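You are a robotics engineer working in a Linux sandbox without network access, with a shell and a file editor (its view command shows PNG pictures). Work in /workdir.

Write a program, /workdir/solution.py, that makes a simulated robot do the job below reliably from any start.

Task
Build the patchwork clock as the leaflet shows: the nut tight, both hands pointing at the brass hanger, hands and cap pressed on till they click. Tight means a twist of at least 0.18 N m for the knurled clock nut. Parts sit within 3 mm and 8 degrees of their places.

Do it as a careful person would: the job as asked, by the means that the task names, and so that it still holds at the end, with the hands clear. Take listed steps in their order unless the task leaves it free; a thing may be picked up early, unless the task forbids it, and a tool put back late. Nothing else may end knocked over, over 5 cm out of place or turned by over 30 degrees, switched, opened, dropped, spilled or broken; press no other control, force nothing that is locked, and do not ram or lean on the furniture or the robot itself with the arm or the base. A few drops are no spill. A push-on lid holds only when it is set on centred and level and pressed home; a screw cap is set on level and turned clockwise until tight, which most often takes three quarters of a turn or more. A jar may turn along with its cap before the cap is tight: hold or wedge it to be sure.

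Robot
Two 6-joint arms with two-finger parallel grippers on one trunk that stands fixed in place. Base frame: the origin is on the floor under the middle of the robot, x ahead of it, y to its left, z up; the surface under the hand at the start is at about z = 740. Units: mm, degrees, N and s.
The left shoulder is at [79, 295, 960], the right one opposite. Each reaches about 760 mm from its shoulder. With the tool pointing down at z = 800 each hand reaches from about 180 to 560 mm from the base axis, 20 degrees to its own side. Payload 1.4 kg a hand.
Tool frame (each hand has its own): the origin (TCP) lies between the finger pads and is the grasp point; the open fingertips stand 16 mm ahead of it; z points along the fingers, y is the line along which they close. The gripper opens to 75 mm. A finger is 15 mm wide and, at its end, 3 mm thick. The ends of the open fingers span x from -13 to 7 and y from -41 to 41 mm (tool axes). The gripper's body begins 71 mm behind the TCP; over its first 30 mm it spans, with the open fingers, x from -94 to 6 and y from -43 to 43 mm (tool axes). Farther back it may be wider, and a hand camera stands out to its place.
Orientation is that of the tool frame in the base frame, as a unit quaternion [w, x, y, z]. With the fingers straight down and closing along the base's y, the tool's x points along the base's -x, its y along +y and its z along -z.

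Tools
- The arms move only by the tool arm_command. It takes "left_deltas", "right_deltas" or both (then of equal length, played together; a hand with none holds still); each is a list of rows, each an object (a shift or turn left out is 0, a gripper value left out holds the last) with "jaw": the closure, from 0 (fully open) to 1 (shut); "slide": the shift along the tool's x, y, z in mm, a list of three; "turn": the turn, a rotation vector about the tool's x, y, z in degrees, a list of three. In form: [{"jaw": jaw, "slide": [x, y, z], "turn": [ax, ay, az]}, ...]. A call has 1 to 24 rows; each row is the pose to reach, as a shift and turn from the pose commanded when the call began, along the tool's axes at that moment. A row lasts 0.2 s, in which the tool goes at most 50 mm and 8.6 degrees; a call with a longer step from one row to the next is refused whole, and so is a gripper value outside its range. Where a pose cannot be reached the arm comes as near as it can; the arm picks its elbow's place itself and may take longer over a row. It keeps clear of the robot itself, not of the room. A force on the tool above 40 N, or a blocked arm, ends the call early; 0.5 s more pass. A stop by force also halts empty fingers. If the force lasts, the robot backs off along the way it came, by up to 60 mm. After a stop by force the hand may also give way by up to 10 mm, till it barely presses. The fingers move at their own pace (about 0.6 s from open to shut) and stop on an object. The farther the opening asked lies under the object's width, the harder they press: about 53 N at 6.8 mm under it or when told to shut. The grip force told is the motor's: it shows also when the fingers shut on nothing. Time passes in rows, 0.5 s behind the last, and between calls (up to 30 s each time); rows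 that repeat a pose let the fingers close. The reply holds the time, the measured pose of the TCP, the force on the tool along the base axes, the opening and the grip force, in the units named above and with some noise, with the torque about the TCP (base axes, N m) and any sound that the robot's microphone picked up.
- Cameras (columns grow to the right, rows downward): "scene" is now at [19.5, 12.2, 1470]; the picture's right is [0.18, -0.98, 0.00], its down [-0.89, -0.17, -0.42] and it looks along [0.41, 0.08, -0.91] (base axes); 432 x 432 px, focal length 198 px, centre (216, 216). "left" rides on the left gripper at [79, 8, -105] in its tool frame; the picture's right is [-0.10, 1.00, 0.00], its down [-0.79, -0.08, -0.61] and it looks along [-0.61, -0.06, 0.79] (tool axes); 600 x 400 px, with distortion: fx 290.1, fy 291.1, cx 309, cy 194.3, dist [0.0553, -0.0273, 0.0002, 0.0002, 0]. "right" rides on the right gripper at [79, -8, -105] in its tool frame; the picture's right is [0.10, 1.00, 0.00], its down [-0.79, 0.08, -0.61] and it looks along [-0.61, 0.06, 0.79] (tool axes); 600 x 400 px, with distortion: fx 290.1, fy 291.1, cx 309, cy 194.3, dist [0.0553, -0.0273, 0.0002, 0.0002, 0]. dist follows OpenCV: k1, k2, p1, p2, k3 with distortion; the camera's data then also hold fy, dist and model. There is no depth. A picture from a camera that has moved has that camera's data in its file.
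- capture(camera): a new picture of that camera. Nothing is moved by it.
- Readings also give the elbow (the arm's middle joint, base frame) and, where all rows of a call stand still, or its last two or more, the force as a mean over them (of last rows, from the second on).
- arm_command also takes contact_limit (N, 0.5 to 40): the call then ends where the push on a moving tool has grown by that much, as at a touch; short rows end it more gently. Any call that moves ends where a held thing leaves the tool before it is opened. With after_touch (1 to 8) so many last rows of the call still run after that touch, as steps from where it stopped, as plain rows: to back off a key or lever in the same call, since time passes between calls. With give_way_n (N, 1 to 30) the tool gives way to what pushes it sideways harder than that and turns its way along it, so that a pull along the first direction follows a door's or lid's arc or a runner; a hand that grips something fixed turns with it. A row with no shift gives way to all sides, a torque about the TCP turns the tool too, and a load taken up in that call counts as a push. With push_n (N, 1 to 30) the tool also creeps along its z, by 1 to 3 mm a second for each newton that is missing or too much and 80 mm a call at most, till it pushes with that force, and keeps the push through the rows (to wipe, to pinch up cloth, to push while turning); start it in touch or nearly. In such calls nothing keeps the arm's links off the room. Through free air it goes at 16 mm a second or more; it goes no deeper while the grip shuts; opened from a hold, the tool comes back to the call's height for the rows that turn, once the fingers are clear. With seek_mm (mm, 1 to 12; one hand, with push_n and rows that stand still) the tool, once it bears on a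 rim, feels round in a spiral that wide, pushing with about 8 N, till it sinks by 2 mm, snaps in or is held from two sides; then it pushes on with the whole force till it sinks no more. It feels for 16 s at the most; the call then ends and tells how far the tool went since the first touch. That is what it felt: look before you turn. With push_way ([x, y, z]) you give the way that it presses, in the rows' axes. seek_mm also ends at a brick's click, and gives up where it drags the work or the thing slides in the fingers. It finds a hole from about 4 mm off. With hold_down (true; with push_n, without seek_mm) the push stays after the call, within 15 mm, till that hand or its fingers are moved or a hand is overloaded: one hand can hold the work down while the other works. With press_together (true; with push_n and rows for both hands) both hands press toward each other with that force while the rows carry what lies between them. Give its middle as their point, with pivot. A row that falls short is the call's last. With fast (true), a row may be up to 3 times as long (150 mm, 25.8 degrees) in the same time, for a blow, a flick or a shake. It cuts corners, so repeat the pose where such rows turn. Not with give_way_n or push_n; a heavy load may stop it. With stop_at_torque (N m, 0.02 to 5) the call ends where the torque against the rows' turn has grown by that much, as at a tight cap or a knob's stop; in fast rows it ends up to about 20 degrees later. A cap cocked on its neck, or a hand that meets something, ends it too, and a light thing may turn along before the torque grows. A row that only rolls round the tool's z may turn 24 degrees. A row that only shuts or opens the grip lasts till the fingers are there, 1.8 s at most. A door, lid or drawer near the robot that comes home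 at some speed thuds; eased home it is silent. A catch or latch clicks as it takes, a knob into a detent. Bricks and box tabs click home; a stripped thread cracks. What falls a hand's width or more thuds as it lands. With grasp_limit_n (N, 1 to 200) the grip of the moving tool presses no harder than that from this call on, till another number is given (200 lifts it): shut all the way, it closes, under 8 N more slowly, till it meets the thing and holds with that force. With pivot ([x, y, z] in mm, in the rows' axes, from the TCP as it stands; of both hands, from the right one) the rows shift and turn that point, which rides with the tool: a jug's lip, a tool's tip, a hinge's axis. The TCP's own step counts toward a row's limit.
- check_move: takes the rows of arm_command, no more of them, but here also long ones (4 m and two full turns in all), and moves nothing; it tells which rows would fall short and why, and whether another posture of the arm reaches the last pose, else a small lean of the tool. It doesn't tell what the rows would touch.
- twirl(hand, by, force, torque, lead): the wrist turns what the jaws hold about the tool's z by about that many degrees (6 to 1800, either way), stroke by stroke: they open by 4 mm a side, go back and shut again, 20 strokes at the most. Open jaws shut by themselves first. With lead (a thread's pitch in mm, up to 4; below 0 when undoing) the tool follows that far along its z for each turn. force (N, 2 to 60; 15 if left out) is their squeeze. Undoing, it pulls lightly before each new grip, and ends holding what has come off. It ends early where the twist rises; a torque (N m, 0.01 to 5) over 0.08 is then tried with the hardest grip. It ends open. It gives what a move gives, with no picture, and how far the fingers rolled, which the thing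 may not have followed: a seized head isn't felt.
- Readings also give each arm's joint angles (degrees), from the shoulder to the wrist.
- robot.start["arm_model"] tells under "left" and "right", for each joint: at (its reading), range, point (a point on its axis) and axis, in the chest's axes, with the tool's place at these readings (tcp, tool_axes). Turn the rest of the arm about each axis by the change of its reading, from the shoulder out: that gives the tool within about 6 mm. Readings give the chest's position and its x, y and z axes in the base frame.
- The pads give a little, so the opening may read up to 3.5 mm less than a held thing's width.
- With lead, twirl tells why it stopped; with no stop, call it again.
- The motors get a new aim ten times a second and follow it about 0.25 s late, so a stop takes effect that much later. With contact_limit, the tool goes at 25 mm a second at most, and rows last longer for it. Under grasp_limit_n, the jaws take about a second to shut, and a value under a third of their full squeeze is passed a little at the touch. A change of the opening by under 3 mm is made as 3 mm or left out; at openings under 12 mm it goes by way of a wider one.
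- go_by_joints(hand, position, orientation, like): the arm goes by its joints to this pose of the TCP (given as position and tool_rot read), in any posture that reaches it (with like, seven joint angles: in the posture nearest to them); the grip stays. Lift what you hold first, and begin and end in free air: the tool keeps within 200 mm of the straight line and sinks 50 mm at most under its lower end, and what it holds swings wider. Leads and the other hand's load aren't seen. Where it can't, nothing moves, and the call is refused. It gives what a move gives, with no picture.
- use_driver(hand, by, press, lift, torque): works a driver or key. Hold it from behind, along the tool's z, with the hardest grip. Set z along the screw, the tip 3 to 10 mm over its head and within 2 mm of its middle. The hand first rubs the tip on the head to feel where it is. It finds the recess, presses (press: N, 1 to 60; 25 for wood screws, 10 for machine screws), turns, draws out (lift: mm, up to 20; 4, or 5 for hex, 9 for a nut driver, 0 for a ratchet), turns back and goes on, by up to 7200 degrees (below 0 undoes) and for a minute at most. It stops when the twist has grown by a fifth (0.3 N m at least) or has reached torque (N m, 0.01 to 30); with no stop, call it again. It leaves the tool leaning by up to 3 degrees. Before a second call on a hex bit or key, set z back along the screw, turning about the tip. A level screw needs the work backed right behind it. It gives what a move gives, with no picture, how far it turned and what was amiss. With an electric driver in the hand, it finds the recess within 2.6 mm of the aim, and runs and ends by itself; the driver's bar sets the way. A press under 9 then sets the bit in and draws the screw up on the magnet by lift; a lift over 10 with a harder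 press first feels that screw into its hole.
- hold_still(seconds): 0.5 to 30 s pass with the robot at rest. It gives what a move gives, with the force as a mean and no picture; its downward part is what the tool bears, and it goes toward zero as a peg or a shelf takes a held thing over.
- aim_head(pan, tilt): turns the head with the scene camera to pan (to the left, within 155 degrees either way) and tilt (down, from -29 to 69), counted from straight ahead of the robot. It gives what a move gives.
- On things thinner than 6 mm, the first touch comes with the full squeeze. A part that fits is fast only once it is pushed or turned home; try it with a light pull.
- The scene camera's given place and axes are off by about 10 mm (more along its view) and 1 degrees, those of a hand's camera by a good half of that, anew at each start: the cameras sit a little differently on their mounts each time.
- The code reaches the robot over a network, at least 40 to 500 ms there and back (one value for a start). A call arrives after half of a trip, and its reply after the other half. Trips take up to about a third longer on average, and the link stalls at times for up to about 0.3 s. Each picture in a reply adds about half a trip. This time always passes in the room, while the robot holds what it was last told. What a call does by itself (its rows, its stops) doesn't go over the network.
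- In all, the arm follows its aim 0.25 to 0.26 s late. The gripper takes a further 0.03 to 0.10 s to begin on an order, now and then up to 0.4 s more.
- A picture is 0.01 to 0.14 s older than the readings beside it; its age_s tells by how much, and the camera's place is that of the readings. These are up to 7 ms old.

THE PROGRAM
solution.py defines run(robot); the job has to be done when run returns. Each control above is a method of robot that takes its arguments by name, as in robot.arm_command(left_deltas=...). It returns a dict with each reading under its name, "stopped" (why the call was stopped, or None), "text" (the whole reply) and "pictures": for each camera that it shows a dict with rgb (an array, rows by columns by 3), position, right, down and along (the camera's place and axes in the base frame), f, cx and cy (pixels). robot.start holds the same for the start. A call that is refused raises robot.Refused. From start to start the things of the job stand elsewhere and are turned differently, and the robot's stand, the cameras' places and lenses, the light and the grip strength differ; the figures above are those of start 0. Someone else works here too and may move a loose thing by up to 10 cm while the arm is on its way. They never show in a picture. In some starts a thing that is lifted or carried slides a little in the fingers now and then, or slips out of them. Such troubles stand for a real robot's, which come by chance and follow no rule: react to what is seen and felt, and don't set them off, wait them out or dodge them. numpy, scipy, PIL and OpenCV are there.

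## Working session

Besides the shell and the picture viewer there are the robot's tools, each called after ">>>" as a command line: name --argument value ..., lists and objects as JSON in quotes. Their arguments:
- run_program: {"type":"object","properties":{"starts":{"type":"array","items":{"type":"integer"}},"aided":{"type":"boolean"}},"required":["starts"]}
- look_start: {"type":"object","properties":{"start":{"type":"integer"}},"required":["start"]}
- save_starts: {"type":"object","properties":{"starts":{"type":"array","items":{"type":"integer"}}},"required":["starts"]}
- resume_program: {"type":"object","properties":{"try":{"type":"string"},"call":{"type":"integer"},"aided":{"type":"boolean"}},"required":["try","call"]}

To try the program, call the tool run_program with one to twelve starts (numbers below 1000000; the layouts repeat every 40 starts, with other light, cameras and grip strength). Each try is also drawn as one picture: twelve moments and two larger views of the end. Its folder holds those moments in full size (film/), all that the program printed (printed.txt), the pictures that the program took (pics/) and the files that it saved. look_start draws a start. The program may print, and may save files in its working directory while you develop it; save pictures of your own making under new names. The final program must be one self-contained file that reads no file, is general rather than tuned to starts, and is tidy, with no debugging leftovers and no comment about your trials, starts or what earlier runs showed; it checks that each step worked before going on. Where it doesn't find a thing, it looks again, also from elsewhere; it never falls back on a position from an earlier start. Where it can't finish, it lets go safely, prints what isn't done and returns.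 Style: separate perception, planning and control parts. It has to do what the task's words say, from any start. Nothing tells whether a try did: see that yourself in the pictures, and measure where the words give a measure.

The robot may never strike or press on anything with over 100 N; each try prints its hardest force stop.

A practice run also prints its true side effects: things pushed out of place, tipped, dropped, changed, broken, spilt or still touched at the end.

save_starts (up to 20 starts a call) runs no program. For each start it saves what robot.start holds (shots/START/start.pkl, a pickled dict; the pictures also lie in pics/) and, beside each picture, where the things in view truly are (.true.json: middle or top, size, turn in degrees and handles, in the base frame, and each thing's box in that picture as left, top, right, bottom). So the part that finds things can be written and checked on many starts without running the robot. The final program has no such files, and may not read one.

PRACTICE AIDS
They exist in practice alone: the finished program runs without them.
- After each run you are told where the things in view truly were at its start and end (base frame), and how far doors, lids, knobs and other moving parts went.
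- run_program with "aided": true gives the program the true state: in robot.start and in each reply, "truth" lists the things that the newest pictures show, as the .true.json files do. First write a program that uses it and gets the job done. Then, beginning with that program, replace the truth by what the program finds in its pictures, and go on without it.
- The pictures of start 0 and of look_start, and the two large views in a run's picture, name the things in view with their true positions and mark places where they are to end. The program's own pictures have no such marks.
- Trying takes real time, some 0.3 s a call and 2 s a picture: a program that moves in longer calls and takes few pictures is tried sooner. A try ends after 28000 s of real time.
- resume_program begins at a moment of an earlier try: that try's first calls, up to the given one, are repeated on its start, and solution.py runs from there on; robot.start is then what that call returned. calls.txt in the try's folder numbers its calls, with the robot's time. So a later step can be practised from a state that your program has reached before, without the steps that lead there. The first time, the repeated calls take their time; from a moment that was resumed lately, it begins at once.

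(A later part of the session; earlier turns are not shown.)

```bash
cd /workdir && cat src/c_perception.py
```

```text
# ======================================================================== perception

# colour: hue, hue tolerance, least saturation, least and greatest value, all relative to the bare table
COLOURS = {"red": (0, 10, 0.36, 0.10, 9), "yellow": (51, 12, 0.42, 0.25, 9), "green": (116, 32, 0.26, 0.05, 9),
           "blue": (221, 20, 0.20, 0.10, 9), "purple": (269, 22, 0.22, 0.10, 9), "pink": (336, 14, 0.13, 0.15, 9),
           "brass": (35, 12, 0.55, 0.08, 1.2), "orange": (19, 10, 0.45, 0.08, 9), "wood": (39, 17, 0.14, 0.35, 9),
           "cream": (48, 28, 0.045, 0.80, 9)}


def ramp(x, middle, width):
    return np.clip((x - middle) / width + 0.5, 0, 1)


def sample(image, uv):
    uv = np.asarray(uv, np.float32)
    return cv2.remap(image, uv[..., 0], uv[..., 1], cv2.INTER_LINEAR, borderMode=cv2.BORDER_REPLICATE)


def table_colour(rgb, guess=None):
    """The colour of the bare table: the commonest light grey in the picture."""
    pixels = rgb[:260:4, ::4].reshape(-1, 3).astype(float) + 1
    white = np.ones(3) if guess is None else guess / guess.mean()
    for tolerance in ((0.22, 0.10, 0.05) if guess is None else (0.07,)):
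        balanced = pixels / white
        grey = pixels[(np.ptp(balanced, axis=1) < tolerance * balanced.max(1)) & (balanced.min(1) > 75)]
        if len(grey) < 150:
            return np.full(3, 190.0) if guess is None else guess
        colour = np.median(grey, axis=0)
        white = colour / colour.mean()
    return colour


class View:
    """A hand camera's picture, with the joint readings and the poses of the tool and the camera."""

    def __init__(self, picture, reading, tool, mount, opening, white):
        self.fx, self.fy = picture["f"], picture.get("fy", picture["f"])
        self.cx, self.cy = picture["cx"], picture["cy"]
        self.dist = np.array(picture.get("dist", np.zeros(5)), float)
        self.picture, self.raw = picture, picture["rgb"]
        self.size = np.array(self.raw.shape[1::-1])
        self.reading, self.opening = reading, opening
        self.place(tool, mount)
        level = table_colour(self.raw, white).mean() / white.mean()
        self.rgb = (self.raw / (white * level)).astype(np.float32)
        self.hsv = cv2.cvtColor(cv2.GaussianBlur(self.rgb, (0, 0), 0.6), cv2.COLOR_RGB2HSV)

    def place(self, tool, mount):
        self.tool, self.camera = tool, tool @ mount

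    def local(self, points):
        return (np.asarray(points, float) - self.camera.p) @ self.camera.R

    def lens(self, X):
        """Pixels of points given in the camera's axes."""
        depth = np.maximum(X[..., 2], 5.0)
        x, y = X[..., 0] / depth, X[..., 1] / depth
        r2 = np.minimum(x * x + y * y, 2.2)
        k1, k2, p1, p2, k3 = self.dist
        gain = 1 + r2 * (k1 + r2 * (k2 + r2 * k3))
        return np.stack([self.fx * (x * gain + 2 * p1 * x * y + p2 * (r2 + 2 * x * x)) + self.cx,
                         self.fy * (y * gain + p1 * (r2 + 2 * y * y) + 2 * p2 * x * y) + self.cy], -1)

    def project(self, points):
        return self.lens(self.local(points))

    def on_plane(self, uv, height):
        """Where the rays of these pixels meet a level plane; far away for rays that miss it."""
        matrix = np.array([[self.fx, 0, self.cx], [0, self.fy, self.cy], [0, 0, 1]])
        flat = cv2.undistortPoints(np.asarray(uv, float).reshape(-1, 1, 2), matrix, self.dist).reshape(-1, 2)
        rays = np.c_[flat, np.ones(len(flat))] @ self.camera.R.T
        return self.camera.p + rays * ((height - self.camera.p[2]) / np.minimum(rays[:, 2:], -0.02))

    def inside(self, uv, border=4):
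        return np.all((uv > border) & (uv < self.size - 1 - border), axis=-1)

    def mask(self, solids, grow=0):
        """The pixels that convex solids, given in the room's frame, cover."""
        out = np.zeros(self.raw.shape[:2], np.uint8)
        for solid in solids:
            uv = np.clip(self.project(solid), -3000, 3000)
            cv2.fillConvexPoly(out, cv2.convexHull(np.round(uv * 8).astype(np.int32)), 1, shift=3)
        if grow:
            out = cv2.dilate(out, cv2.getStructuringElement(cv2.MORPH_ELLIPSE, (2 * grow + 1,) * 2))
        return out > 0

    def hidden(self, solids=(), grow=3):
        """The pixels behind the gripper or the given solids."""
        return self.mask([self.tool(s) for s in gripper_solids(self.opening)] + list(solids), grow)

    def covered(self, mask, uv):
        ij = np.clip(np.round(uv).astype(int), 0, self.size - 1)
        return mask[ij[..., 1], ij[..., 0]]

    def likeness(self, colour):
        """For each pixel, from 0 to 1, how much it looks like this colour."""
        hue, saturation, value = np.moveaxis(self.hsv, 2, 0)
        if colour == "black":
            return (1 - ramp(value, 0.48, 0.3)) * (1 - ramp(saturation * value, 0.13, 0.08))
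        if colour == "dark":
            return 1 - ramp(value, 0.66, 0.5)
        centre, tolerance, least, darkest, lightest = COLOURS[colour]
        like = ramp(tolerance - abs(wrap(hue - centre)), 0, 0.6 * tolerance) * ramp(saturation, least, 0.7 * least)
        like *= ramp(value, darkest, 0.1) * (1 - ramp(value, lightest, 0.2))
        if colour == "cream":
            like *= 1 - ramp(saturation, 0.25, 0.06)
        return like


def outline_samples(view, solid, pose, spacing):
    """Points along a convex solid's outline in the picture: in its own frame, as pixels, and outward normals."""
    X = view.local(pose(solid))
    flat = X[:, :2] / np.maximum(X[:, 2:], 5.0) * view.fx
    corners = cv2.convexHull(flat.astype(np.float32), returnPoints=False, clockwise=False).ravel()
    ring = np.r_[corners, corners[0]]
    run = np.r_[0, np.cumsum(np.linalg.norm(np.diff(flat[ring], axis=0), axis=1))]
    at = np.linspace(0, run[-1], int(np.clip(run[-1] / spacing, 8, 250)), endpoint=False) + 0.3
    edge = np.clip(np.searchsorted(run, at) - 1, 0, len(corners) - 1)
    along = solid[ring[edge + 1]] - solid[ring[edge]]
    points = solid[ring[edge]] + along * ((at - run[edge]) / (np.diff(run)[edge] + 1e-9))[:, None]
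    uv = view.project(pose(points))
    tangent = view.project(pose(points + 0.01 * along)) - uv
    tangent /= np.linalg.norm(tangent, axis=1, keepdims=True) + 1e-12
    return points, uv, np.c_[tangent[:, 1], -tangent[:, 0]]


def find_edges(view, likeness, uv, normals, reach):
    """How far along each normal the likeness ends (pixels), and whether it clearly does."""
    step = 0.25
    offsets = np.arange(-reach - 2, reach + 2 + step, step)
    path = uv[:, None] + normals[:, None] * offsets[None, :, None]
    like, colour = sample(likeness, path), sample(view.rgb, path)
    fall = like[:, :-16] - like[:, 16:]
    slope = np.linalg.norm(colour[:, 11:-5] - colour[:, 5:-11], axis=2)
    offsets = offsets[8:-8]
    best = (np.maximum(fall, 0) * slope * (1 - 0.3 * abs(offsets) / reach)).argmax(1)
    rows = np.arange(len(uv))
    peak = slope[rows, best]
    weight = np.maximum(slope - 0.6 * peak[:, None], 0) * (abs(offsets - offsets[best][:, None]) < 1.3)
    shift = (weight * offsets).sum(1) / (weight.sum(1) + 1e-9)
    return shift, (fall[rows, best] > 0.3) & (peak > 0.04) & (best > 0) & (best < len(offsets) - 1)


class Feature:
    """A convex solid whose outline shows against a different colour, unless the given pixels hide it."""

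    def __init__(self, solid, likeness, hidden, spacing=2.5):
        self.solid, self.likeness, self.hidden, self.spacing = solid, likeness, hidden, spacing


class Fit:
    """A fitted pose, the share of the visible outline that agrees with it, and how firmly it is fixed."""

    def __init__(self, pose, agreement=0.0, points=0, visible=0.0, information=None):
        self.pose, self.agreement, self.points, self.visible = pose, agreement, points, visible
        self.information = np.zeros((6, 6)) if information is None else information


def match_outlines(view, features_at, pose, reach):
    """Model points, the edge pixels found for them, their normals, and the counts in view and in all."""
    found, in_view, total = [], 0, 0
    for feature in features_at(pose):
        points, uv, normals = outline_samples(view, feature.solid, pose, feature.spacing)
        total += len(uv)
        keep = view.inside(uv) & ~view.covered(feature.hidden, uv)
        if not keep.any():
            continue
        points, uv, normals = points[keep], uv[keep], normals[keep]
        in_view += len(uv)
        shift, clear = find_edges(view, feature.likeness, uv, normals, reach)
        edges = uv + normals * shift[:, None]
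        clear &= ~view.covered(feature.hidden, edges)
        found.append(np.c_[points, edges, normals][clear])
    found = np.vstack(found) if found else np.zeros((0, 7))
    return found[:, :3], found[:, 3:5], found[:, 5:], in_view, total


def fit_outlines(view, features_at, start, spread, reaches=(6, 3, 2), axes=np.eye(3)):
    """Refines a pose until the features' outlines lie on the picture's edges.

    spread: how far it may lie from the start, as three shifts (mm) and three turns (degrees) along the axes.
    """
    pixel_noise = 0.7
    both = np.kron(np.eye(2), axes)
    stiffness = both @ np.diag(1 / np.square(spread)) @ both.T
    pose, fit = start, Fit(start)
    for reach in reaches:
        points, edges, normals, in_view, total = match_outlines(view, features_at, pose, reach)
        if len(points) < 6:
            return Fit(pose, visible=in_view / max(total, 1))

        def misfit(trial):
            return ((view.project(trial(points)) - edges) * normals).sum(1)

        for scale in (reach / 2, reach / 3, reach / 4):
            error = misfit(pose)
            J = np.column_stack([(misfit(pose.nudged(0.02 * axis)) - error) / 0.02 for axis in np.eye(6)])
            weight = 1 / (1 + (error / scale) ** 2) / pixel_noise ** 2
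            information = J.T @ (J * weight[:, None])
            pull = J.T @ (weight * error) + stiffness @ start.step_to(pose)
            pose = pose.nudged(-np.linalg.solve(information + stiffness, pull))
        agreeing = int((abs(misfit(pose)) < 0.9).sum())
        fit = Fit(pose, agreeing / in_view, agreeing, in_view / total, information)
    return fit


def part_features(view, kind, hidden):
    """A function that lists the outlines of a part at a given pose."""
    like = view.likeness(kind.colour)
    if kind is MEDALLION:
        like = np.maximum(like, ramp(view.hsv[..., 2], 1.0, 0.3) * (view.hsv[..., 1] < 0.25)).astype(np.float32)
        face = cylinder(kind.radius, kind.height, kind.height, 36)
        hole = cylinder(kind.hole, kind.height, kind.height, 16)
        return lambda pose: [Feature(face, like, hidden, 3.5), Feature(hole, 1 - like, hidden, 1.2)]

    def features_at(pose):
        if len(kind.solids) == 1:
            return [Feature(kind.solids[0], like, hidden, 2.5 if kind.is_petal else 1.5)]
        hub, blade = kind.solids
        return [Feature(hub, like, hidden | view.mask([pose(blade)], 2), 1.2),
                Feature(blade, like, hidden | view.mask([pose(hub)], 2))]
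    return features_at


def fit_part(view, kind, start, spread, behind=(), reaches=(6, 3, 2), axes=np.eye(3)):
    """Fits a part near a given pose; behind: solids that may hide some of it."""
    return fit_outlines(view, part_features(view, kind, view.hidden(behind, 2)), start, spread, reaches, axes)


def fit_plate(view, start, spread, built=(), others=(), reaches=(6, 3, 2)):
    """Fits the plate by its rim, hanger, bare ribs and seated petals.

    built: the kinds and seats of the parts on it; others: solids in the room that may hide some of it.
    """
    petals = [(kind, seat) for kind, seat in built if kind.is_petal]
    petals.sort(key=lambda petal: np.linalg.norm(start(petal[1].p) - view.camera.p))
    middle = SHAFT + [solid for kind, seat in built if not kind.is_petal for solid in kind.at(seat)]
    like = {colour: view.likeness(colour) for colour in {"wood", "dark", "brass"} | {k.colour for k, _ in petals}}

    def features_at(pose):
        hidden = view.hidden([pose(solid) for solid in middle] + list(others))
        features = []
        for kind, seat in petals:
            features.append(Feature(seat(PETAL_BODY), like[kind.colour], hidden, 5))
            hidden = hidden | view.mask([pose(seat(PETAL_BODY))], 2)
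        return features + [Feature(rib, like["dark"], hidden) for rib in RIBS] + [
            Feature(PLATE_DISC, like["wood"], hidden | view.mask([pose(HANGER)], 3), 5),
            Feature(HANGER, like["brass"], hidden | view.mask([pose(PLATE_DISC)], 3), 4)]
    return fit_outlines(view, features_at, start, spread, reaches)


def find_plate(view, around, reach, built=()):
    """Looks for the plate within reach of a point: a coloured disc on the bare table, then its turn."""
    cell, hidden = 4.0, view.hidden()
    steps = np.arange(-reach - 120, reach + 121, cell)
    grid = np.stack(np.meshgrid(around[0] + steps, around[1] + steps, [FACE_HEIGHT], indexing="ij"), -1)[:, :, 0]

    def evidence(image, points):
        uv = view.project(points)
        seen = view.inside(uv) & ~view.covered(hidden, uv)
        return (2 * sample(image, uv.reshape(-1, uv.shape[-2], 2)).reshape(seen.shape) - 1) * seen

    radius = np.hypot(*np.meshgrid(*[np.arange(-120, 121, cell)] * 2))
    pattern = ((radius > 35) & (radius < 90)) - 1.3 * ((radius > 101) & (radius < 120))
    scores = cv2.matchTemplate(evidence(ramp(view.hsv[..., 1], 0.14, 0.08), grid).astype(np.float32),
                               pattern.astype(np.float32), cv2.TM_CCORR) / abs(pattern).sum()
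    marks = [("brass", np.array([[x, y, -2] for x in (103, 110, 117) for y in (-7, 7)]))]
    for rib, seat in zip(RIBS, PETAL_SEATS):
        seated = [kind.colour for kind, place in built if place is seat]
        marks.append((seated[0], seat([[0, 0, 11], [15, 0, 11]])) if seated
                     else ("dark", seat([[-1, 0, 4], [9, 0, 4]])))
    like = {colour: cv2.GaussianBlur(view.likeness(colour), (0, 0), 1.5) for colour, _ in marks}
    shifts = np.array([[x, y, 0] for x in range(-9, 10, 3) for y in range(-9, 10, 3)])
    turns = np.array([rot_z(yaw) for yaw in range(0, 360, 3)])
    best = None
    for _ in range(3):
        row, column = np.unravel_index(scores.argmax(), scores.shape)
        if scores[row, column] < 0.25:
            break
        scores[max(row - 15, 0):row + 15, max(column - 15, 0):column + 15] = -1
        middles = grid[row + 30, column + 30] + shifts
        votes = sum(evidence(like[colour], middles[:, None, None] + points @ turns.transpose(0, 2, 1)).sum(2)
                    for colour, points in marks)
        shift, turn = np.unravel_index(votes.argmax(), votes.shape)
        fit = fit_plate(view, Pose(middles[shift], turns[turn]), [20, 20, 20, 5, 5, 5], built, (), (8, 5, 3, 2))
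        if fit.agreement > 0.55 and fit.visible > 0.3 and (best is None or fit.points > best.points):
            best = fit
    return best


def hanger_votes(view, plate):
    """For each of the twelve hours of a plate's pose, how much brass shows beyond the rim."""
    points = np.array([[x, y, -2] for x in (104, 109, 114, 119) for y in (-7, 7)])
    uv = view.project(plate(np.array([points @ seat.R.T for seat in PETAL_SEATS])))
    seen = view.inside(uv) & ~view.covered(view.hidden([plate(PLATE_DISC)]), uv)
    return ((2 * sample(view.likeness("brass"), uv) - 1) * seen).mean(1)


def fit_fingers(views, nominal):
    """The camera's pose on the tool, from where the two fingers show in its pictures."""
    a, b = FINGER_EDGES[:-1], FINGER_EDGES[1:]
    counts = np.array([5, 5, 16, 4, 4, 8, 5, 8])
    points = np.vstack([np.linspace(p, q, 2 * n + 1)[1::2] for p, q, n in zip(a, b, counts)])
    along = np.repeat(b - a, counts, axis=0)
    blacks = [view.likeness("black") for view in views]

    def outline(view, mount):
        to_camera = mount.inverse()
        uv, ahead = (np.vstack([view.lens(to_camera(f)) for f in finger_points(p, view.opening)])
                     for p in (points, points + 0.01 * along))
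        tangent = (ahead - uv) / np.linalg.norm(ahead - uv, axis=1, keepdims=True)
        return uv, np.c_[tangent[:, 1], -tangent[:, 0]] * np.repeat([1, -1], len(points))[:, None]

    def contrast(mount):
        total = 0.0
        for view, black in zip(views, soft):
            uv, normals = outline(view, mount)
            total += (sample(black, (uv - 3 * normals)[None]) - sample(black, (uv + 3 * normals)[None])).sum()
        return total

    soft = [cv2.GaussianBlur(black, (0, 0), 2.5) for black in blacks]
    grid = np.arange(-15, 16, 3.0)
    mount = max((nominal.shifted([x, y, z]) for x in grid for y in grid for z in grid), key=contrast)
    spread = np.array([6, 6, 6, 0.5, 0.5, 0.5])
    for reach in (7, 3, 2):
        matches = []
        for view, black in zip(views, blacks):
            uv, normals = outline(view, mount)
            shift, clear = find_edges(view, black, uv, normals, reach)
            matches.append((uv + normals * shift[:, None], normals * clear[:, None]))

        def misfit(x):
            trial = nominal.nudged(x[:6])
            errors = [((outline(view, trial)[0] - edges) * normals).sum(1) + x[6] * normals.any(1)
                      for view, (edges, normals) in zip(views, matches)]
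            return np.r_[np.concatenate(errors), 0.5 * x[:6] / spread, x[6]]
        found = least_squares(misfit, np.r_[nominal.step_to(mount), 0], loss="cauchy", f_scale=reach / 5)
        mount = nominal.nudged(found.x[:6])
    return mount


def blobs(mask, least):
    """The pixels (column, row) of each connected patch of at least so many."""
    count, labels, stats, _ = cv2.connectedComponentsWithStats(mask.astype(np.uint8))
    for label in range(1, count):
        left, top, width, height, area = stats[label]
        if area >= least:
            yield np.argwhere(labels[top:top + height, left:left + width] == label)[:, ::-1] + [left, top]


def patch_pose(view, kind, pixels, height):
    """The level pose in which a part lying at this height best explains a patch of pixels."""
    spots = view.on_plane(pixels, height + (1.5 if kind.colour == "black" else kind.height / 2))[:, :2]
    middle = spots.mean(0)
    if kind.is_round:
        return [level_pose([*middle, height], 0)]
    axis = np.linalg.eigh(np.cov((spots - middle).T))[1][:, 1]
    if kind.is_petal:
        return [level_pose([*(middle - 3.8 * rot_z(yaw)[:2, 0]), height], yaw)
                for yaw in bearing(axis) + np.array([0, 180, 30, 210, -30, 150])]
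    poses = []
    for way in (axis, -axis):
        end = ((spots - middle) @ way).min()
        poses.append(level_pose([*(middle + way * (end + 10)), height], bearing(way)))
    return poses


def overlap(view, kind, pose, patch, hidden):
    """Intersection over union of a patch and the part's outline."""
    model = view.mask([pose(s) for s in kind.solids]) & ~hidden
    return (model & patch).sum() / max((model | patch).sum(), 1)


def find_parts(view, kind, height, wanted, behind=()):
    """Every fit of this kind of part lying level at the given height, at places that wanted(point) accepts."""
    hidden = view.hidden(behind)
    if kind is MEDALLION:
        candidates = (view.hsv[..., 2] < 0.75 * cv2.blur(view.hsv[..., 2], (15, 15))) & ~hidden
    else:
        candidates = (view.likeness(kind.colour) > 0.5) & ~hidden
        if kind.is_petal:
            candidates = cv2.morphologyEx(candidates.astype(np.uint8), cv2.MORPH_CLOSE, np.ones((5, 5))) > 0
    features_at = part_features(view, kind, hidden)
    fits = []
    for pixels in blobs(candidates, 4 if kind is MEDALLION else 12):
        spot = view.on_plane(pixels.mean(0), height + kind.height)[0]
        if not wanted(spot):
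            continue
        if kind is MEDALLION:
            start = level_pose(spot - UP * kind.height, 0)
            hole = view.mask([start(cylinder(kind.hole, kind.height, kind.height))]).sum()
            if not 0.25 * hole < len(pixels) < 2.0 * hole:
                continue
        else:
            expected = view.mask([level_pose(spot - UP * kind.height, 0)(s) for s in kind.solids]).sum()
            if not 0.3 * expected < len(pixels) < 2.5 * expected:
                continue
            patch = np.zeros_like(hidden)
            patch[pixels[:, 1], pixels[:, 0]] = True
            start = max(patch_pose(view, kind, pixels, height), key=lambda p: overlap(view, kind, p, patch, hidden))
        spread = [10, 10, 1.5, 0.3, 0.3, 0.1 if kind.is_round else 30]
        fit = fit_outlines(view, features_at, start, spread, (8, 4, 2, 2) if kind.is_petal else (5, 3, 2))
        if kind is not MEDALLION and overlap(view, kind, fit.pose, patch, hidden) < 0.5:
            continue
        if fit.agreement > 0.45 and fit.visible > 0.45 and abs(fit.pose.p[2] - height) < 5:
            fits.append(fit)
    return fits



def gather_sightings(views, kinds, plate, behind):
    """Kinds and poses of the parts that the pictures show on the table, the surest first."""
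    groups = []
    for view in views:
        def wanted(point):
            return (np.linalg.norm(point - view.camera.p) < 620 and point[0] < 850 and abs(point[1]) < 720
                    and flat_distance(point, plate.p) > PLATE_RADIUS - 10)
        for kind in kinds:
            for fit in find_parts(view, kind, TABLE_HEIGHT, wanted, behind):
                weight = (fit.agreement * fit.visible) ** 2 * 300 / np.linalg.norm(fit.pose.p - view.camera.p)
                group = next((g for g in groups if g[0] is kind and flat_distance(g[1][0][1].p, fit.pose.p) < 18), None)
                if group is None:
                    groups.append((kind, [(weight, fit.pose)]))
                else:
                    group[1].append((weight, fit.pose))
    groups.sort(key=lambda group: -sum(weight for weight, _ in group[1]))
    best = [(kind, max(seen, key=lambda s: s[0])[1]) for kind, seen in groups]
    return [(kind, level_pose([*pose.p[:2], TABLE_HEIGHT], pose.yaw)) for kind, pose in best]


def calibrate(arms, sightings, plate):
    """Each arm's joint offsets and the plate's pose, from (arm, view, fit) sightings of the level plate."""
    arm_noise = np.diag(np.square([0.6, 0.6, 0.6, 0.12, 0.12, 0.12]))
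    terms = []
    for arm, view, fit in sightings:
        lever = np.eye(6)
        lever[:3, 3:] = np.radians(np.cross(np.eye(3), fit.pose.p - view.camera.p).T)
        noise = np.linalg.inv(fit.information + 1e-3 * np.eye(6)) * 4 + lever @ arm_noise @ lever.T
        terms.append((arm, view.reading, view.tool.inverse() @ fit.pose, np.linalg.inv(np.linalg.cholesky(noise))))

    def misfit(x):
        level = level_pose([x[0], x[1], FACE_HEIGHT], x[2])
        offsets = dict(zip(arms, x[3:].reshape(-1, 6)))
        return np.concatenate([weight @ level.step_to(arm.kin.forward(reading + offsets[arm]) @ seen)
                               for arm, reading, seen, weight in terms] + [x[3:] / 2.0])
    x = least_squares(misfit, np.r_[plate.p[:2], plate.yaw, np.zeros(6 * len(arms))], loss="soft_l1", f_scale=2).x
    return x[3:].reshape(-1, 6), level_pose([x[0], x[1], FACE_HEIGHT], x[2])
```

```bash
cd /workdir && cat src/d_planning.py src/e_control.py
```

```text
# ======================================================================== planning

HOVER = 42.0            # height from which a part or a seat is looked at before going down to it
RELAY_COST = 14.0       # what setting a part down and gripping it anew is worth, in the units of a stance's cost


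class Part:
    """A loose part and where it was last seen."""

    def __init__(self, kind, pose):
        self.kind, self.pose = kind, pose

    @property
    def on_table(self):
        return self.pose.p[2] < TABLE_HEIGHT + 6 and self.pose.tilt < 4


class Heights:
    """A map of how high things stand, each grown sideways by a margin."""

    CELL = 2.0

    def __init__(self, solids, margin):
        self.grid = np.full((500, 900), TABLE_HEIGHT, np.float32)
        for solid in sorted(solids, key=lambda s: s[:, 2].max()):
            outline, top = cv2.convexHull(self.cells(solid)[:, ::-1].astype(np.int32)), float(solid[:, 2].max())
            cv2.fillConvexPoly(self.grid, outline, top)
            cv2.polylines(self.grid, [outline], True, top, max(int(2 * margin / self.CELL), 1))

    def cells(self, points):
        return np.clip(np.round(points[:, :2] / self.CELL).astype(int) + [0, 450], 0, [499, 899])

    def clearance(self, points):
        return float((points[:, 2] - self.grid[tuple(self.cells(points).T)]).min())


class Scene:
    """What is known of the table: the plate, the parts built onto it, and the loose parts."""

    def __init__(self):
        self.plate = None
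        self.built = []
        self.loose = []
        self.spread = np.zeros((0, 2), np.float32)

    @property
    def level_plate(self):
        return level_pose([*self.plate.p[:2], FACE_HEIGHT], self.plate.yaw)

    @property
    def safe_x(self):
        """How far out the tool may cross the table without nearing the leaflet behind the plate."""
        return 440.0 if self.plate is None else self.plate.p[0] + 60

    def plate_solids(self, bare=False):
        if self.plate is None:
            return []
        on_it = [] if bare else RIBS + [solid for kind, seat in self.built for solid in kind.at(seat)]
        return [self.level_plate(solid) for solid in [PLATE_DISC, HANGER, *SHAFT, *on_it]]

    def solids(self, without=None, bare=False):
        return self.plate_solids(bare) + [s for p in self.loose if p is not without for s in p.kind.at(p.pose)]

    def free_spots(self, part):
        """Places between the things seen on the table that leave room around this part."""
        hull = cv2.convexHull(self.spread)
        spots = []
        for x in np.arange(200.0, self.safe_x + 60, 20):
            for y in np.arange(-420.0, 480, 20):
                room = min([flat_distance((x, y), other.pose.p) - other.kind.radius
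                            for other in self.loose if other is not part]
                           + [flat_distance((x, y), self.plate.p) - PLATE_RADIUS - 20,
                              flat_distance((x, y), self.plate(HANGER.mean(0))) - 20]) - part.kind.radius
                if room > 12 and cv2.pointPolygonTest(hull, (x, y), True) > (part.kind.radius - 30):
                    spots.append((np.array([x, y, TABLE_HEIGHT]), room))
        return spots


class Grip:
    """The tool's pose in a part's frame. The fingers close level; the tool leans about their closing line."""

    def __init__(self, kind, middle, across, span, lean, exact=True):
        self.span, self.lean, self.exact = span, lean, exact
        self.opening = min(span + 14, FULL_OPENING)
        leaning = rot_y(-lean) @ TOOL_DOWN
        pad = PAD_OUTLINE @ leaning.T
        lowest = pad[:, 2].argmin()
        # A petal is held by its top half, so that the inner finger stays clear of its neighbours.
        tips, chord = (5.3, 5.2) if kind.is_petal and exact else (2.0, 5.0) if kind.is_petal else (0.0, 3.5)
        ends = [np.interp(pad[lowest, 2] + chord, side[:, 2], side[:, 0]) for side in (pad[lowest::-1], pad[lowest:])]
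        self.tool = level_pose([*middle, 0], across - 90) @ Pose([-np.mean(ends), 0, tips - pad[lowest, 2]], leaning)


def grips_of(kind):
    leans = range(0, 46, 5)
    if kind.is_round:
        return [Grip(kind, (0, 0), 90, 2 * kind.radius, lean) for lean in leans]
    if kind.is_hand:
        return [Grip(kind, (0, 0), way + skew, 18.0, lean)
                for way in (90, -90) for skew in (0, -22, 22) for lean in leans]
    lengthwise = [Grip(kind, (0, 0), way, 58.4, lean, 15 <= lean <= 35) for way in (0, 180) for lean in leans]
    crosswise = [((-3.2, 5.6), 24, 57.0), ((6.8, 3.2), 50, 43.0), ((14.9, 1.0), 75, 36.0)]
    return lengthwise + [Grip(kind, (x, y * side), way + across * side, span, lean, False)
                         for (x, y), across, span in crosswise for side in (1, -1) for way in (0, 180)
                         for lean in (25, 35, 40, 45)]


GRIPS = {kind: grips_of(kind) for kind in KINDS}


class Stance:
    """An arm with a grip on a part in a given pose. Its cost is infinite where the arm can't do that."""

    def __init__(self, arm, kind, pose, grip, safe_x):
        self.arm, self.pose, self.grip = arm, pose, grip
        self.tool = pose @ grip.tool
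        self.cost = np.inf
        self.q = arm.kin.inverse(self.tool)
        if arm.kin.margin(self.q) < 5 or arm.kin.margin(arm.kin.inverse(self.tool.raised(15))) < 4:
            return
        if pose.p[1] * arm.kin.sign > 140:
            return
        body = self.tool(BODY_CLOUD)
        overhang = max(body[:, 0].max() - max(safe_x + 90, pose.p[0] + 45), 0)
        overhang += max(abs(body[:, 1]).max() - max(520, abs(pose.p[1]) + 45), 0)
        self.cost = (0.2 * abs(grip.lean - (20 if kind.is_petal else 5)) + 0.5 * overhang + 3 * (not grip.exact)
                     + 0.4 * max(14 - arm.kin.margin(self.q), 0) + 0.25 * max(-42 - self.q[2], 0)
                     + 0.01 * abs(self.q[5]) + 0.03 * max(260 - flat_distance(pose.p, arm.kin.base), 0))

    def is_clear(self, heights, opening):
        fingers = np.vstack(finger_points(FINGER_CLOUD, opening))
        return heights.clearance(self.tool(fingers)) > -2 and heights.clearance(self.tool(BODY_CLOUD)) > 6


def turns_of(kind, pose, step=15):
    """The poses that are as good as this one."""
    return [pose @ level_pose([0, 0, 0], yaw) for yaw in range(0, 360, step)] if kind.is_round else [pose]


def stances(scene, arms, kind, poses, grips, heights, opening=None):
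    found = [Stance(arm, kind, pose, grip, scene.safe_x) for arm in arms for pose in poses for grip in grips]
    return sorted((s for s in found if s.cost < np.inf and s.is_clear(heights, opening or s.grip.opening)),
                  key=lambda s: s.cost)


def pick_stances(scene, arms, part):
    heights = Heights(scene.solids(without=part, bare=not part.on_table), 3)
    return stances(scene, arms, part.kind, turns_of(part.kind, part.pose), GRIPS[part.kind], heights)


def seat_stances(scene, arms, kind, seat):
    """Ways to hold a part at its seat. A petal that is out of level reach is canted, its near end first."""
    heights = Heights(scene.solids(bare=True), 1)
    grips = [grip for grip in GRIPS[kind] if grip.exact]
    pose = scene.level_plate @ seat
    for cant in (0, 3, 6, 9) if kind.is_petal else (0,):
        poses = [pose @ Pose([0, 0, 29 * np.sin(np.radians(cant))], rot_y(-cant))] if cant else turns_of(kind, pose)
        found = stances(scene, arms, kind, poses, grips, heights, grips[0].span + 3)
        if found:
            return found
    return []


class Plan:
    """One carry: a part goes from a stance to its seat or, with no seat, to a better place on the table."""

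    def __init__(self, part, start, end, seat, cost):
        self.part, self.start, self.end, self.seat, self.cost = part, start, end, seat, cost


def best_pair(starts, ends):
    cheapest = {}
    for end in ends:
        cheapest.setdefault((end.arm, end.grip), end)
    pairs = [(start, cheapest[start.arm, start.grip]) for start in starts if (start.arm, start.grip) in cheapest]
    return min(pairs, key=lambda pair: pair[0].cost + 2 * pair[1].cost, default=None)


def plan_relay(scene, part, starts, ends):
    """Where to set a part down so that one of the best grips for its seat can take it up."""
    def distinct(options, limit):
        chosen = {}
        for option in options:
            chosen.setdefault((option.arm, option.grip), option)
        return list(chosen.values())[:limit]

    kind, heights = part.kind, Heights(scene.solids(without=part), 8)
    ends = distinct([end for end in ends if end.cost < ends[0].cost + 3], 3)
    starts = distinct([start for start in starts if start.arm is ends[0].arm], 2) + distinct(starts, 3)

    def awkwardness(spot, room):
        return (sum(abs(flat_distance(spot, s.arm.kin.base) - 350) for s in (starts[-1], ends[0]))
                + 0.3 * flat_distance(spot, part.pose.p) - 3 * min(room, 45))

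    best = None
    for count, (spot, _) in enumerate(sorted(scene.free_spots(part), key=lambda s: awkwardness(*s))[:150]):
        if best and count > 10:
            break
        poses = [level_pose(spot, yaw) for yaw in range(0, 360, 20)]
        for group in [poses] if kind.is_round else [[pose] for pose in poses]:
            downs, ups = ([(Stance(s.arm, kind, pose, s.grip, scene.safe_x), s) for s in side for pose in group]
                          for side in (starts, ends))
            downs, ups = ([(here.cost + there.cost, here, there) for here, there in side
                           if here.cost < np.inf and here.is_clear(heights, here.grip.opening)]
                          for side in (downs, ups))
            if downs and ups:
                (down_cost, down, start), (up_cost, _, _) = (min(side, key=lambda o: o[0]) for side in (downs, ups))
                if best is None or down_cost + 2 * up_cost < best.cost:
                    best = Plan(part, start, down, None, down_cost + 2 * up_cost)
    return best


def plan_carry(scene, arms, parts, seats, regrip=False):
    """The next carry for these alike parts and their free seats; None if there is no way."""
    starts = {part: pick_stances(scene, arms, part) for part in parts}
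    ends = {seat: seat_stances(scene, arms, parts[0].kind, seat) for seat in seats}
    options = []
    for part in filter(starts.get, parts):
        for seat in filter(ends.get, seats):
            relay_cost = starts[part][0].cost + 2 * ends[seat][0].cost + RELAY_COST
            options.append((relay_cost - 2 * ends[seat][0].cost, part, seat, None))
            pair = best_pair(starts[part], ends[seat])
            if pair and part.on_table and not regrip:
                options.append((pair[0].cost + 2 * (pair[1].cost - ends[seat][0].cost), part, seat, pair))

    def with_the_rest(option):
        rest = [other[0] for other in options if other[1] is not option[1] and other[2] is not option[2]]
        return 1.01 * option[0] + min(rest, default=0)

    for cost, part, seat, pair in sorted(options, key=with_the_rest):
        plan = Plan(part, *pair, seat, cost) if pair else plan_relay(scene, part, starts[part], ends[seat])
        if plan:
            return plan
    return None


def view_poses(scene, arm, target, distance, lowest):
    """Tool poses, with their joints, from which a point shows in the free upper part of the picture."""
    sight = np.array([-0.33, 0.0, 0.944])
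    found = []
    for lean in range(-20, 51, 10):
        for roll in range(-90, 91, 30):
            for aside in (-20, 0, 20):
                R = rot_z(bearing(target - arm.kin.base)) @ rot_x(aside) @ rot_y(-lean) @ rot_z(roll) @ TOOL_DOWN
                tool = Pose(target - distance * R @ sight - R @ arm.mount.p, R)
                q = arm.kin.inverse(tool)
                if (arm.kin.margin(q) > 8 and tool.p[2] > lowest
                        and 190 < tool.p[0] < scene.safe_x and -90 < -arm.kin.sign * tool.p[1] < 470):
                    slant = np.degrees(np.arccos(-(R @ sight)[2]))
                    found.append((slant + 0.25 * abs(roll) + 0.3 * abs(aside), tool, q))
    return [(tool, q) for _, tool, q in sorted(found, key=lambda f: f[0])]


def varied(poses, count):
    """Of (tool, joints) pairs, those whose joints differ the most."""
    chosen = poses[:1]
    while len(chosen) < min(count, len(poses)):
        chosen.append(max(poses, key=lambda p: min(np.linalg.norm((p[1] - c[1]) * [2, 1, 1, 1, 1.5, 0.5])
                                                   for c in chosen)))
    return sorted(chosen, key=lambda p: p[1][5])


def air_path(scene, arm, goal, load):
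    """Joint waypoints to a tool pose that keep the gripper, and the points of its load, over everything."""
    kin, start = arm.kin, arm.tool
    corners = [start, goal]
    if flat_distance(start.p, goal.p) > 110:
        corners[1:1] = [pose.shifted([min(scene.safe_x - pose(FINGERTIP)[0], 0), 0, 0]) for pose in (start, goal)]
    joints = [arm.q] + [kin.nearest(pose, FINGERTIP) for pose in corners[1:]]
    poses = []
    for a, b, qa, qb in zip(corners, corners[1:], joints, joints[1:]):
        steps = int(max(np.linalg.norm(a.p - b.p) / 20, abs(qb - qa).max() / 6)) + 1
        for share in np.linspace(0, 1, steps + 1)[bool(poses):]:
            pose = kin.forward(qa + (qb - qa) * share)
            poses.append(pose.shifted(a(FINGERTIP) + (b(FINGERTIP) - a(FINGERTIP)) * share - pose(FINGERTIP)))
    heights = Heights(scene.solids(), 22)
    cloud = np.vstack([gripper_cloud(arm.opening), *load])
    need = np.array([max(14 - heights.clearance(pose(cloud)), 0) for pose in poses])
    apart = abs(np.subtract.outer(np.arange(len(poses)), np.arange(len(poses))))
    lift = np.maximum(need - 12 * np.maximum(apart - 2, 0), 0).max(1)
    poses = ([poses[0].raised(h) for h in np.arange(8, lift[0], 8)] + [p.raised(h) for p, h in zip(poses, lift)]
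             + [poses[-1].raised(h) for h in np.arange(0, lift[-1], 8)[::-1]])
    return [kin.nearest(pose, FINGERTIP) for pose in poses]


# ======================================================================== control


class Trouble(Exception):
    """A step did not go as planned."""


class Arm:
    """One arm, driven joint by joint so that friction and springiness can be made up for."""

    FRICTION = np.array([0.4, 1.1, 0.85, 0.7, 0.7, 0.62])       # degrees by which each joint trails its command
    STIFFNESS = np.array([80.0, 80, 80, 10, 10, 10])            # N m per radian
    SHOULDER, WRIST = 1, [3, 4, 5]

    def __init__(self, robot, side):
        self.robot, self.side, self.kin = robot, side, Kinematics(side)
        self.note(robot.start)
        picture = robot.start["pictures"][side]
        axes = nearest_rotation(np.column_stack([picture["right"], picture["down"], picture["along"]]))
        self.mount = self.kin.forward(self.reading).inverse() @ Pose(picture["position"], axes)
        self.white = table_colour(picture["rgb"])
        self.command = self.reading.copy()
        self.in_step = False                                    # whether self.command is known to be the robot's
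        self.way = np.zeros(6)                                  # the way each joint was last driven
        self.lag = {1: self.FRICTION.copy(), -1: -self.FRICTION}
        self.sounds = ""

    def note(self, reply):
        """Takes the readings of a reply; the joint angles are refined by the finer reading of the tool's pose."""
        side, kin = self.side, self.kin
        q = kin.joints_from_reading(reply[side + "_joint angles"])
        error = kin.forward(q).step_to(Pose(reply[side + "_position"], from_quaternion(reply[side + "_tool_rot"])))
        weight = np.repeat([10.0, 20.0], 3)
        rows = np.vstack([kin.jacobian(q) * weight[:, None], 25 * np.eye(6)])
        self.reading = q + np.linalg.lstsq(rows, np.r_[error * weight, np.zeros(6)], rcond=None)[0]
        self.opening = float(np.clip(reply[side + "_grip_width"], 0, FULL_OPENING))
        self.force = np.array(reply.get(side + "_mean force", reply[side + "_wrist_force"]))
        self.torque = np.array(reply[side + "_ft_torque"])

    @property
    def q(self):
        return self.reading + self.kin.offsets

    @property
    def tool(self):
        return self.kin.forward(self.q)

    @property
    def slack(self):
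        """The command under which no joint pushes either way."""
        return self.reading + (self.lag[1] + self.lag[-1]) / 2

    def look(self):
        picture = self.robot.capture(camera=self.side)["pictures"][self.side]
        return View(picture, self.reading, self.tool, self.mount, self.opening, self.white)

    def send(self, commands, jaw=None, **options):
        """Plays joint commands as rows of tool poses."""
        kin, rows, last = self.kin, [], self.command
        for command in np.clip(commands, kin.low - [0, 0, 4, 1, 1, 1], kin.high + 1):
            step = kin.forward(last).step_to(kin.forward(command))
            count = int(max(np.linalg.norm(step[:3]) / 42, np.linalg.norm(step[3:]) / 7.5,
                            (abs(command - last) / [8, 8, 8, 6, 6, 8]).max())) + 1
            rows += list(np.linspace(last, command, count + 1)[1:])
            last = command
        for first in range(0, len(rows), 24):
            origin = kin.forward(self.command).inverse()
            deltas = [{"slide": pose.p.tolist(), "turn": to_rotvec(pose.R).tolist()}
                      for pose in (origin @ kin.forward(row) for row in rows[first:first + 24])]
            if jaw is not None:
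                deltas[0]["jaw"] = float(jaw)
            reply = self.robot.arm_command(**{self.side + "_deltas": deltas}, **options)
            self.note(reply)
            self.sounds += reply["text"]
            self.command = rows[first:first + 24][-1]
            if reply["stopped"]:
                self.command, self.way, self.in_step = self.slack, np.zeros(6), False
                raise Trouble(f"the {self.side} arm stopped: {reply['stopped']}")

    def get_in_step(self):
        """Gives the arm an absolute command for where it stands, so that its command is known again."""
        command = np.clip(self.slack, self.kin.low + 1, self.kin.high - 1)
        pose = self.kin.forward(command)
        self.note(self.robot.go_by_joints(hand=self.side, position=pose.p.tolist(), orientation=to_quaternion(pose.R),
                                          like=self.kin.reading_from_joints(command)))
        self.command, self.way, self.in_step = command, np.zeros(6), True

    def follow(self, path, rest=3, jaw=None):
        """Goes through joint waypoints, a row each, leading each joint by its friction and the wrist by a row."""
        before = self.reading.copy()
        at, command, commands = before, self.command, []
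        for goal in np.array(path) - self.kin.offsets:
            moves = abs(goal - at) > 0.08
            self.way = np.where(moves, np.sign(goal - at), self.way)
            at = np.where(moves, goal, at)
            command = np.where(moves, goal + np.where(self.way > 0, self.lag[1], self.lag[-1]), command)
            commands.append(command)
        commands = np.array(commands[:1] + commands + [command] * rest)
        commands[0, :3] = self.command[:3]
        commands[:-1, 3:] = commands[1:, 3:]
        self.send(commands, jaw)
        for way in (1, -1) if rest >= 3 else ():
            driven = (self.way == way) & ((self.reading - before) * way > 0.3)
            self.lag[way] += 0.3 * driven * np.clip(self.command - self.reading - self.lag[way], -0.5, 0.5)

    def line(self, goal, step=5.0, rest=3):
        """Takes the tool straight to a pose, by so many millimetres a row."""
        start = self.tool
        change = start.step_to(goal)
        count = int(max(np.linalg.norm(change[:3]) / step, np.linalg.norm(change[3:]) / 3)) + 1
        self.follow([self.kin.nearest(start.nudged(change * share), FINGERTIP)
                     for share in np.linspace(0, 1, count + 1)[1:]], rest)

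    def relax(self):
        self.send([self.slack] * 2)
        self.way = np.zeros(6)

    def rise(self, height, rest=3):
        """Lets go of any push and goes straight up, gently at first."""
        start = self.tool
        heights = [h for h in (1, 2.5, 5, 8) if h < height] + list(np.arange(12, height, 7)) + [height]
        path = [self.kin.nearest(start.raised(h), FINGERTIP) for h in heights]
        self.relax()
        self.follow(path, rest)

    def nudge(self, change, rows=1):
        """Turns joints by small angles: winds each up to where it slips, and then on."""
        way = np.where(abs(change) > 0.02, np.sign(change), 0)
        wound = self.reading + 0.85 * np.where(way > 0, self.lag[1], self.lag[-1])
        start = np.where((way == self.way) & ((self.command - wound) * way > 0), self.command, wound)
        start = np.where(way != 0, start, self.command)
        self.way = np.where(way != 0, way, self.way)
        self.send([start + change * share for share in np.linspace(0, 1, rows + 1)[1:]] + [start + change] * 2)

    def landing(self, point, place, turn=None):
        """The wrist's turns after which the shoulder alone lowers a point on the tool to a place, and their effect."""
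        tool = self.tool
        joints = [self.SHOULDER] + (self.WRIST[:2] if turn is None else self.WRIST)
        J = self.kin.jacobian(self.q, tool(point))
        error = np.r_[place - tool(point), 0, 0, 0 if turn is None else wrap(turn - bearing(tool.R[:, 1]))]
        rows = [0, 1, 2] if turn is None else [0, 1, 2, 5]
        change = np.zeros(6)
        change[joints] = np.linalg.solve(J[np.ix_(rows, joints)], error[rows])
        change[self.SHOULDER] = 0
        effect = J @ change
        return change, max(np.hypot(*effect[:2]), 0 if turn is None else 0.3 * abs(effect[5]))

    def aim(self, point, place, tolerance, turn=None):
        """Sets the wrist for a landing; turn: the bearing of the fingers' closing line. Tells how far off it was."""
        change, first = self.landing(point, place, turn)
        miss = first
        for _ in range(7):
            if miss < tolerance:
                break
            self.nudge(change)
            change, miss = self.landing(point, place, turn)
        return first

    def sink(self, point, height):
        """Lowers a point on the tool to a height, or against what stops it, by the shoulder alone."""
        here = self.tool(point)
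        change = np.zeros(6)
        change[self.SHOULDER] = (height - here[2]) / self.kin.jacobian(self.q, here)[2, self.SHOULDER]
        self.nudge(change, int(abs(height - here[2]) / 1.5) + 1)

    def press(self, point, force, torque=(0, 0, 0), rows=3):
        """Winds the joints up so that a point on the tool pushes with a force (N) and a torque (N m)."""
        J = self.kin.jacobian(self.q, self.tool(point))
        load = np.degrees(J[:3].T @ force) / 1000 + J[3:].T @ torque
        spring = np.degrees(load / self.STIFFNESS)
        self.way = np.sign(spring) * (abs(spring) > 0.3)
        goal = self.slack + spring + np.clip(spring, -self.FRICTION, self.FRICTION) * [0, 1, 1, 0, 0, 0]
        self.send(list(np.linspace(self.command, goal, rows + 1)[1:]) + [goal] * 2)

    def open(self, opening):
        self.send([self.command] * 2, 1 - min(opening, FULL_OPENING) / FULL_OPENING)

    def squeeze(self, force):
        self.send([self.command] * 4, 1, grasp_limit_n=force)
```

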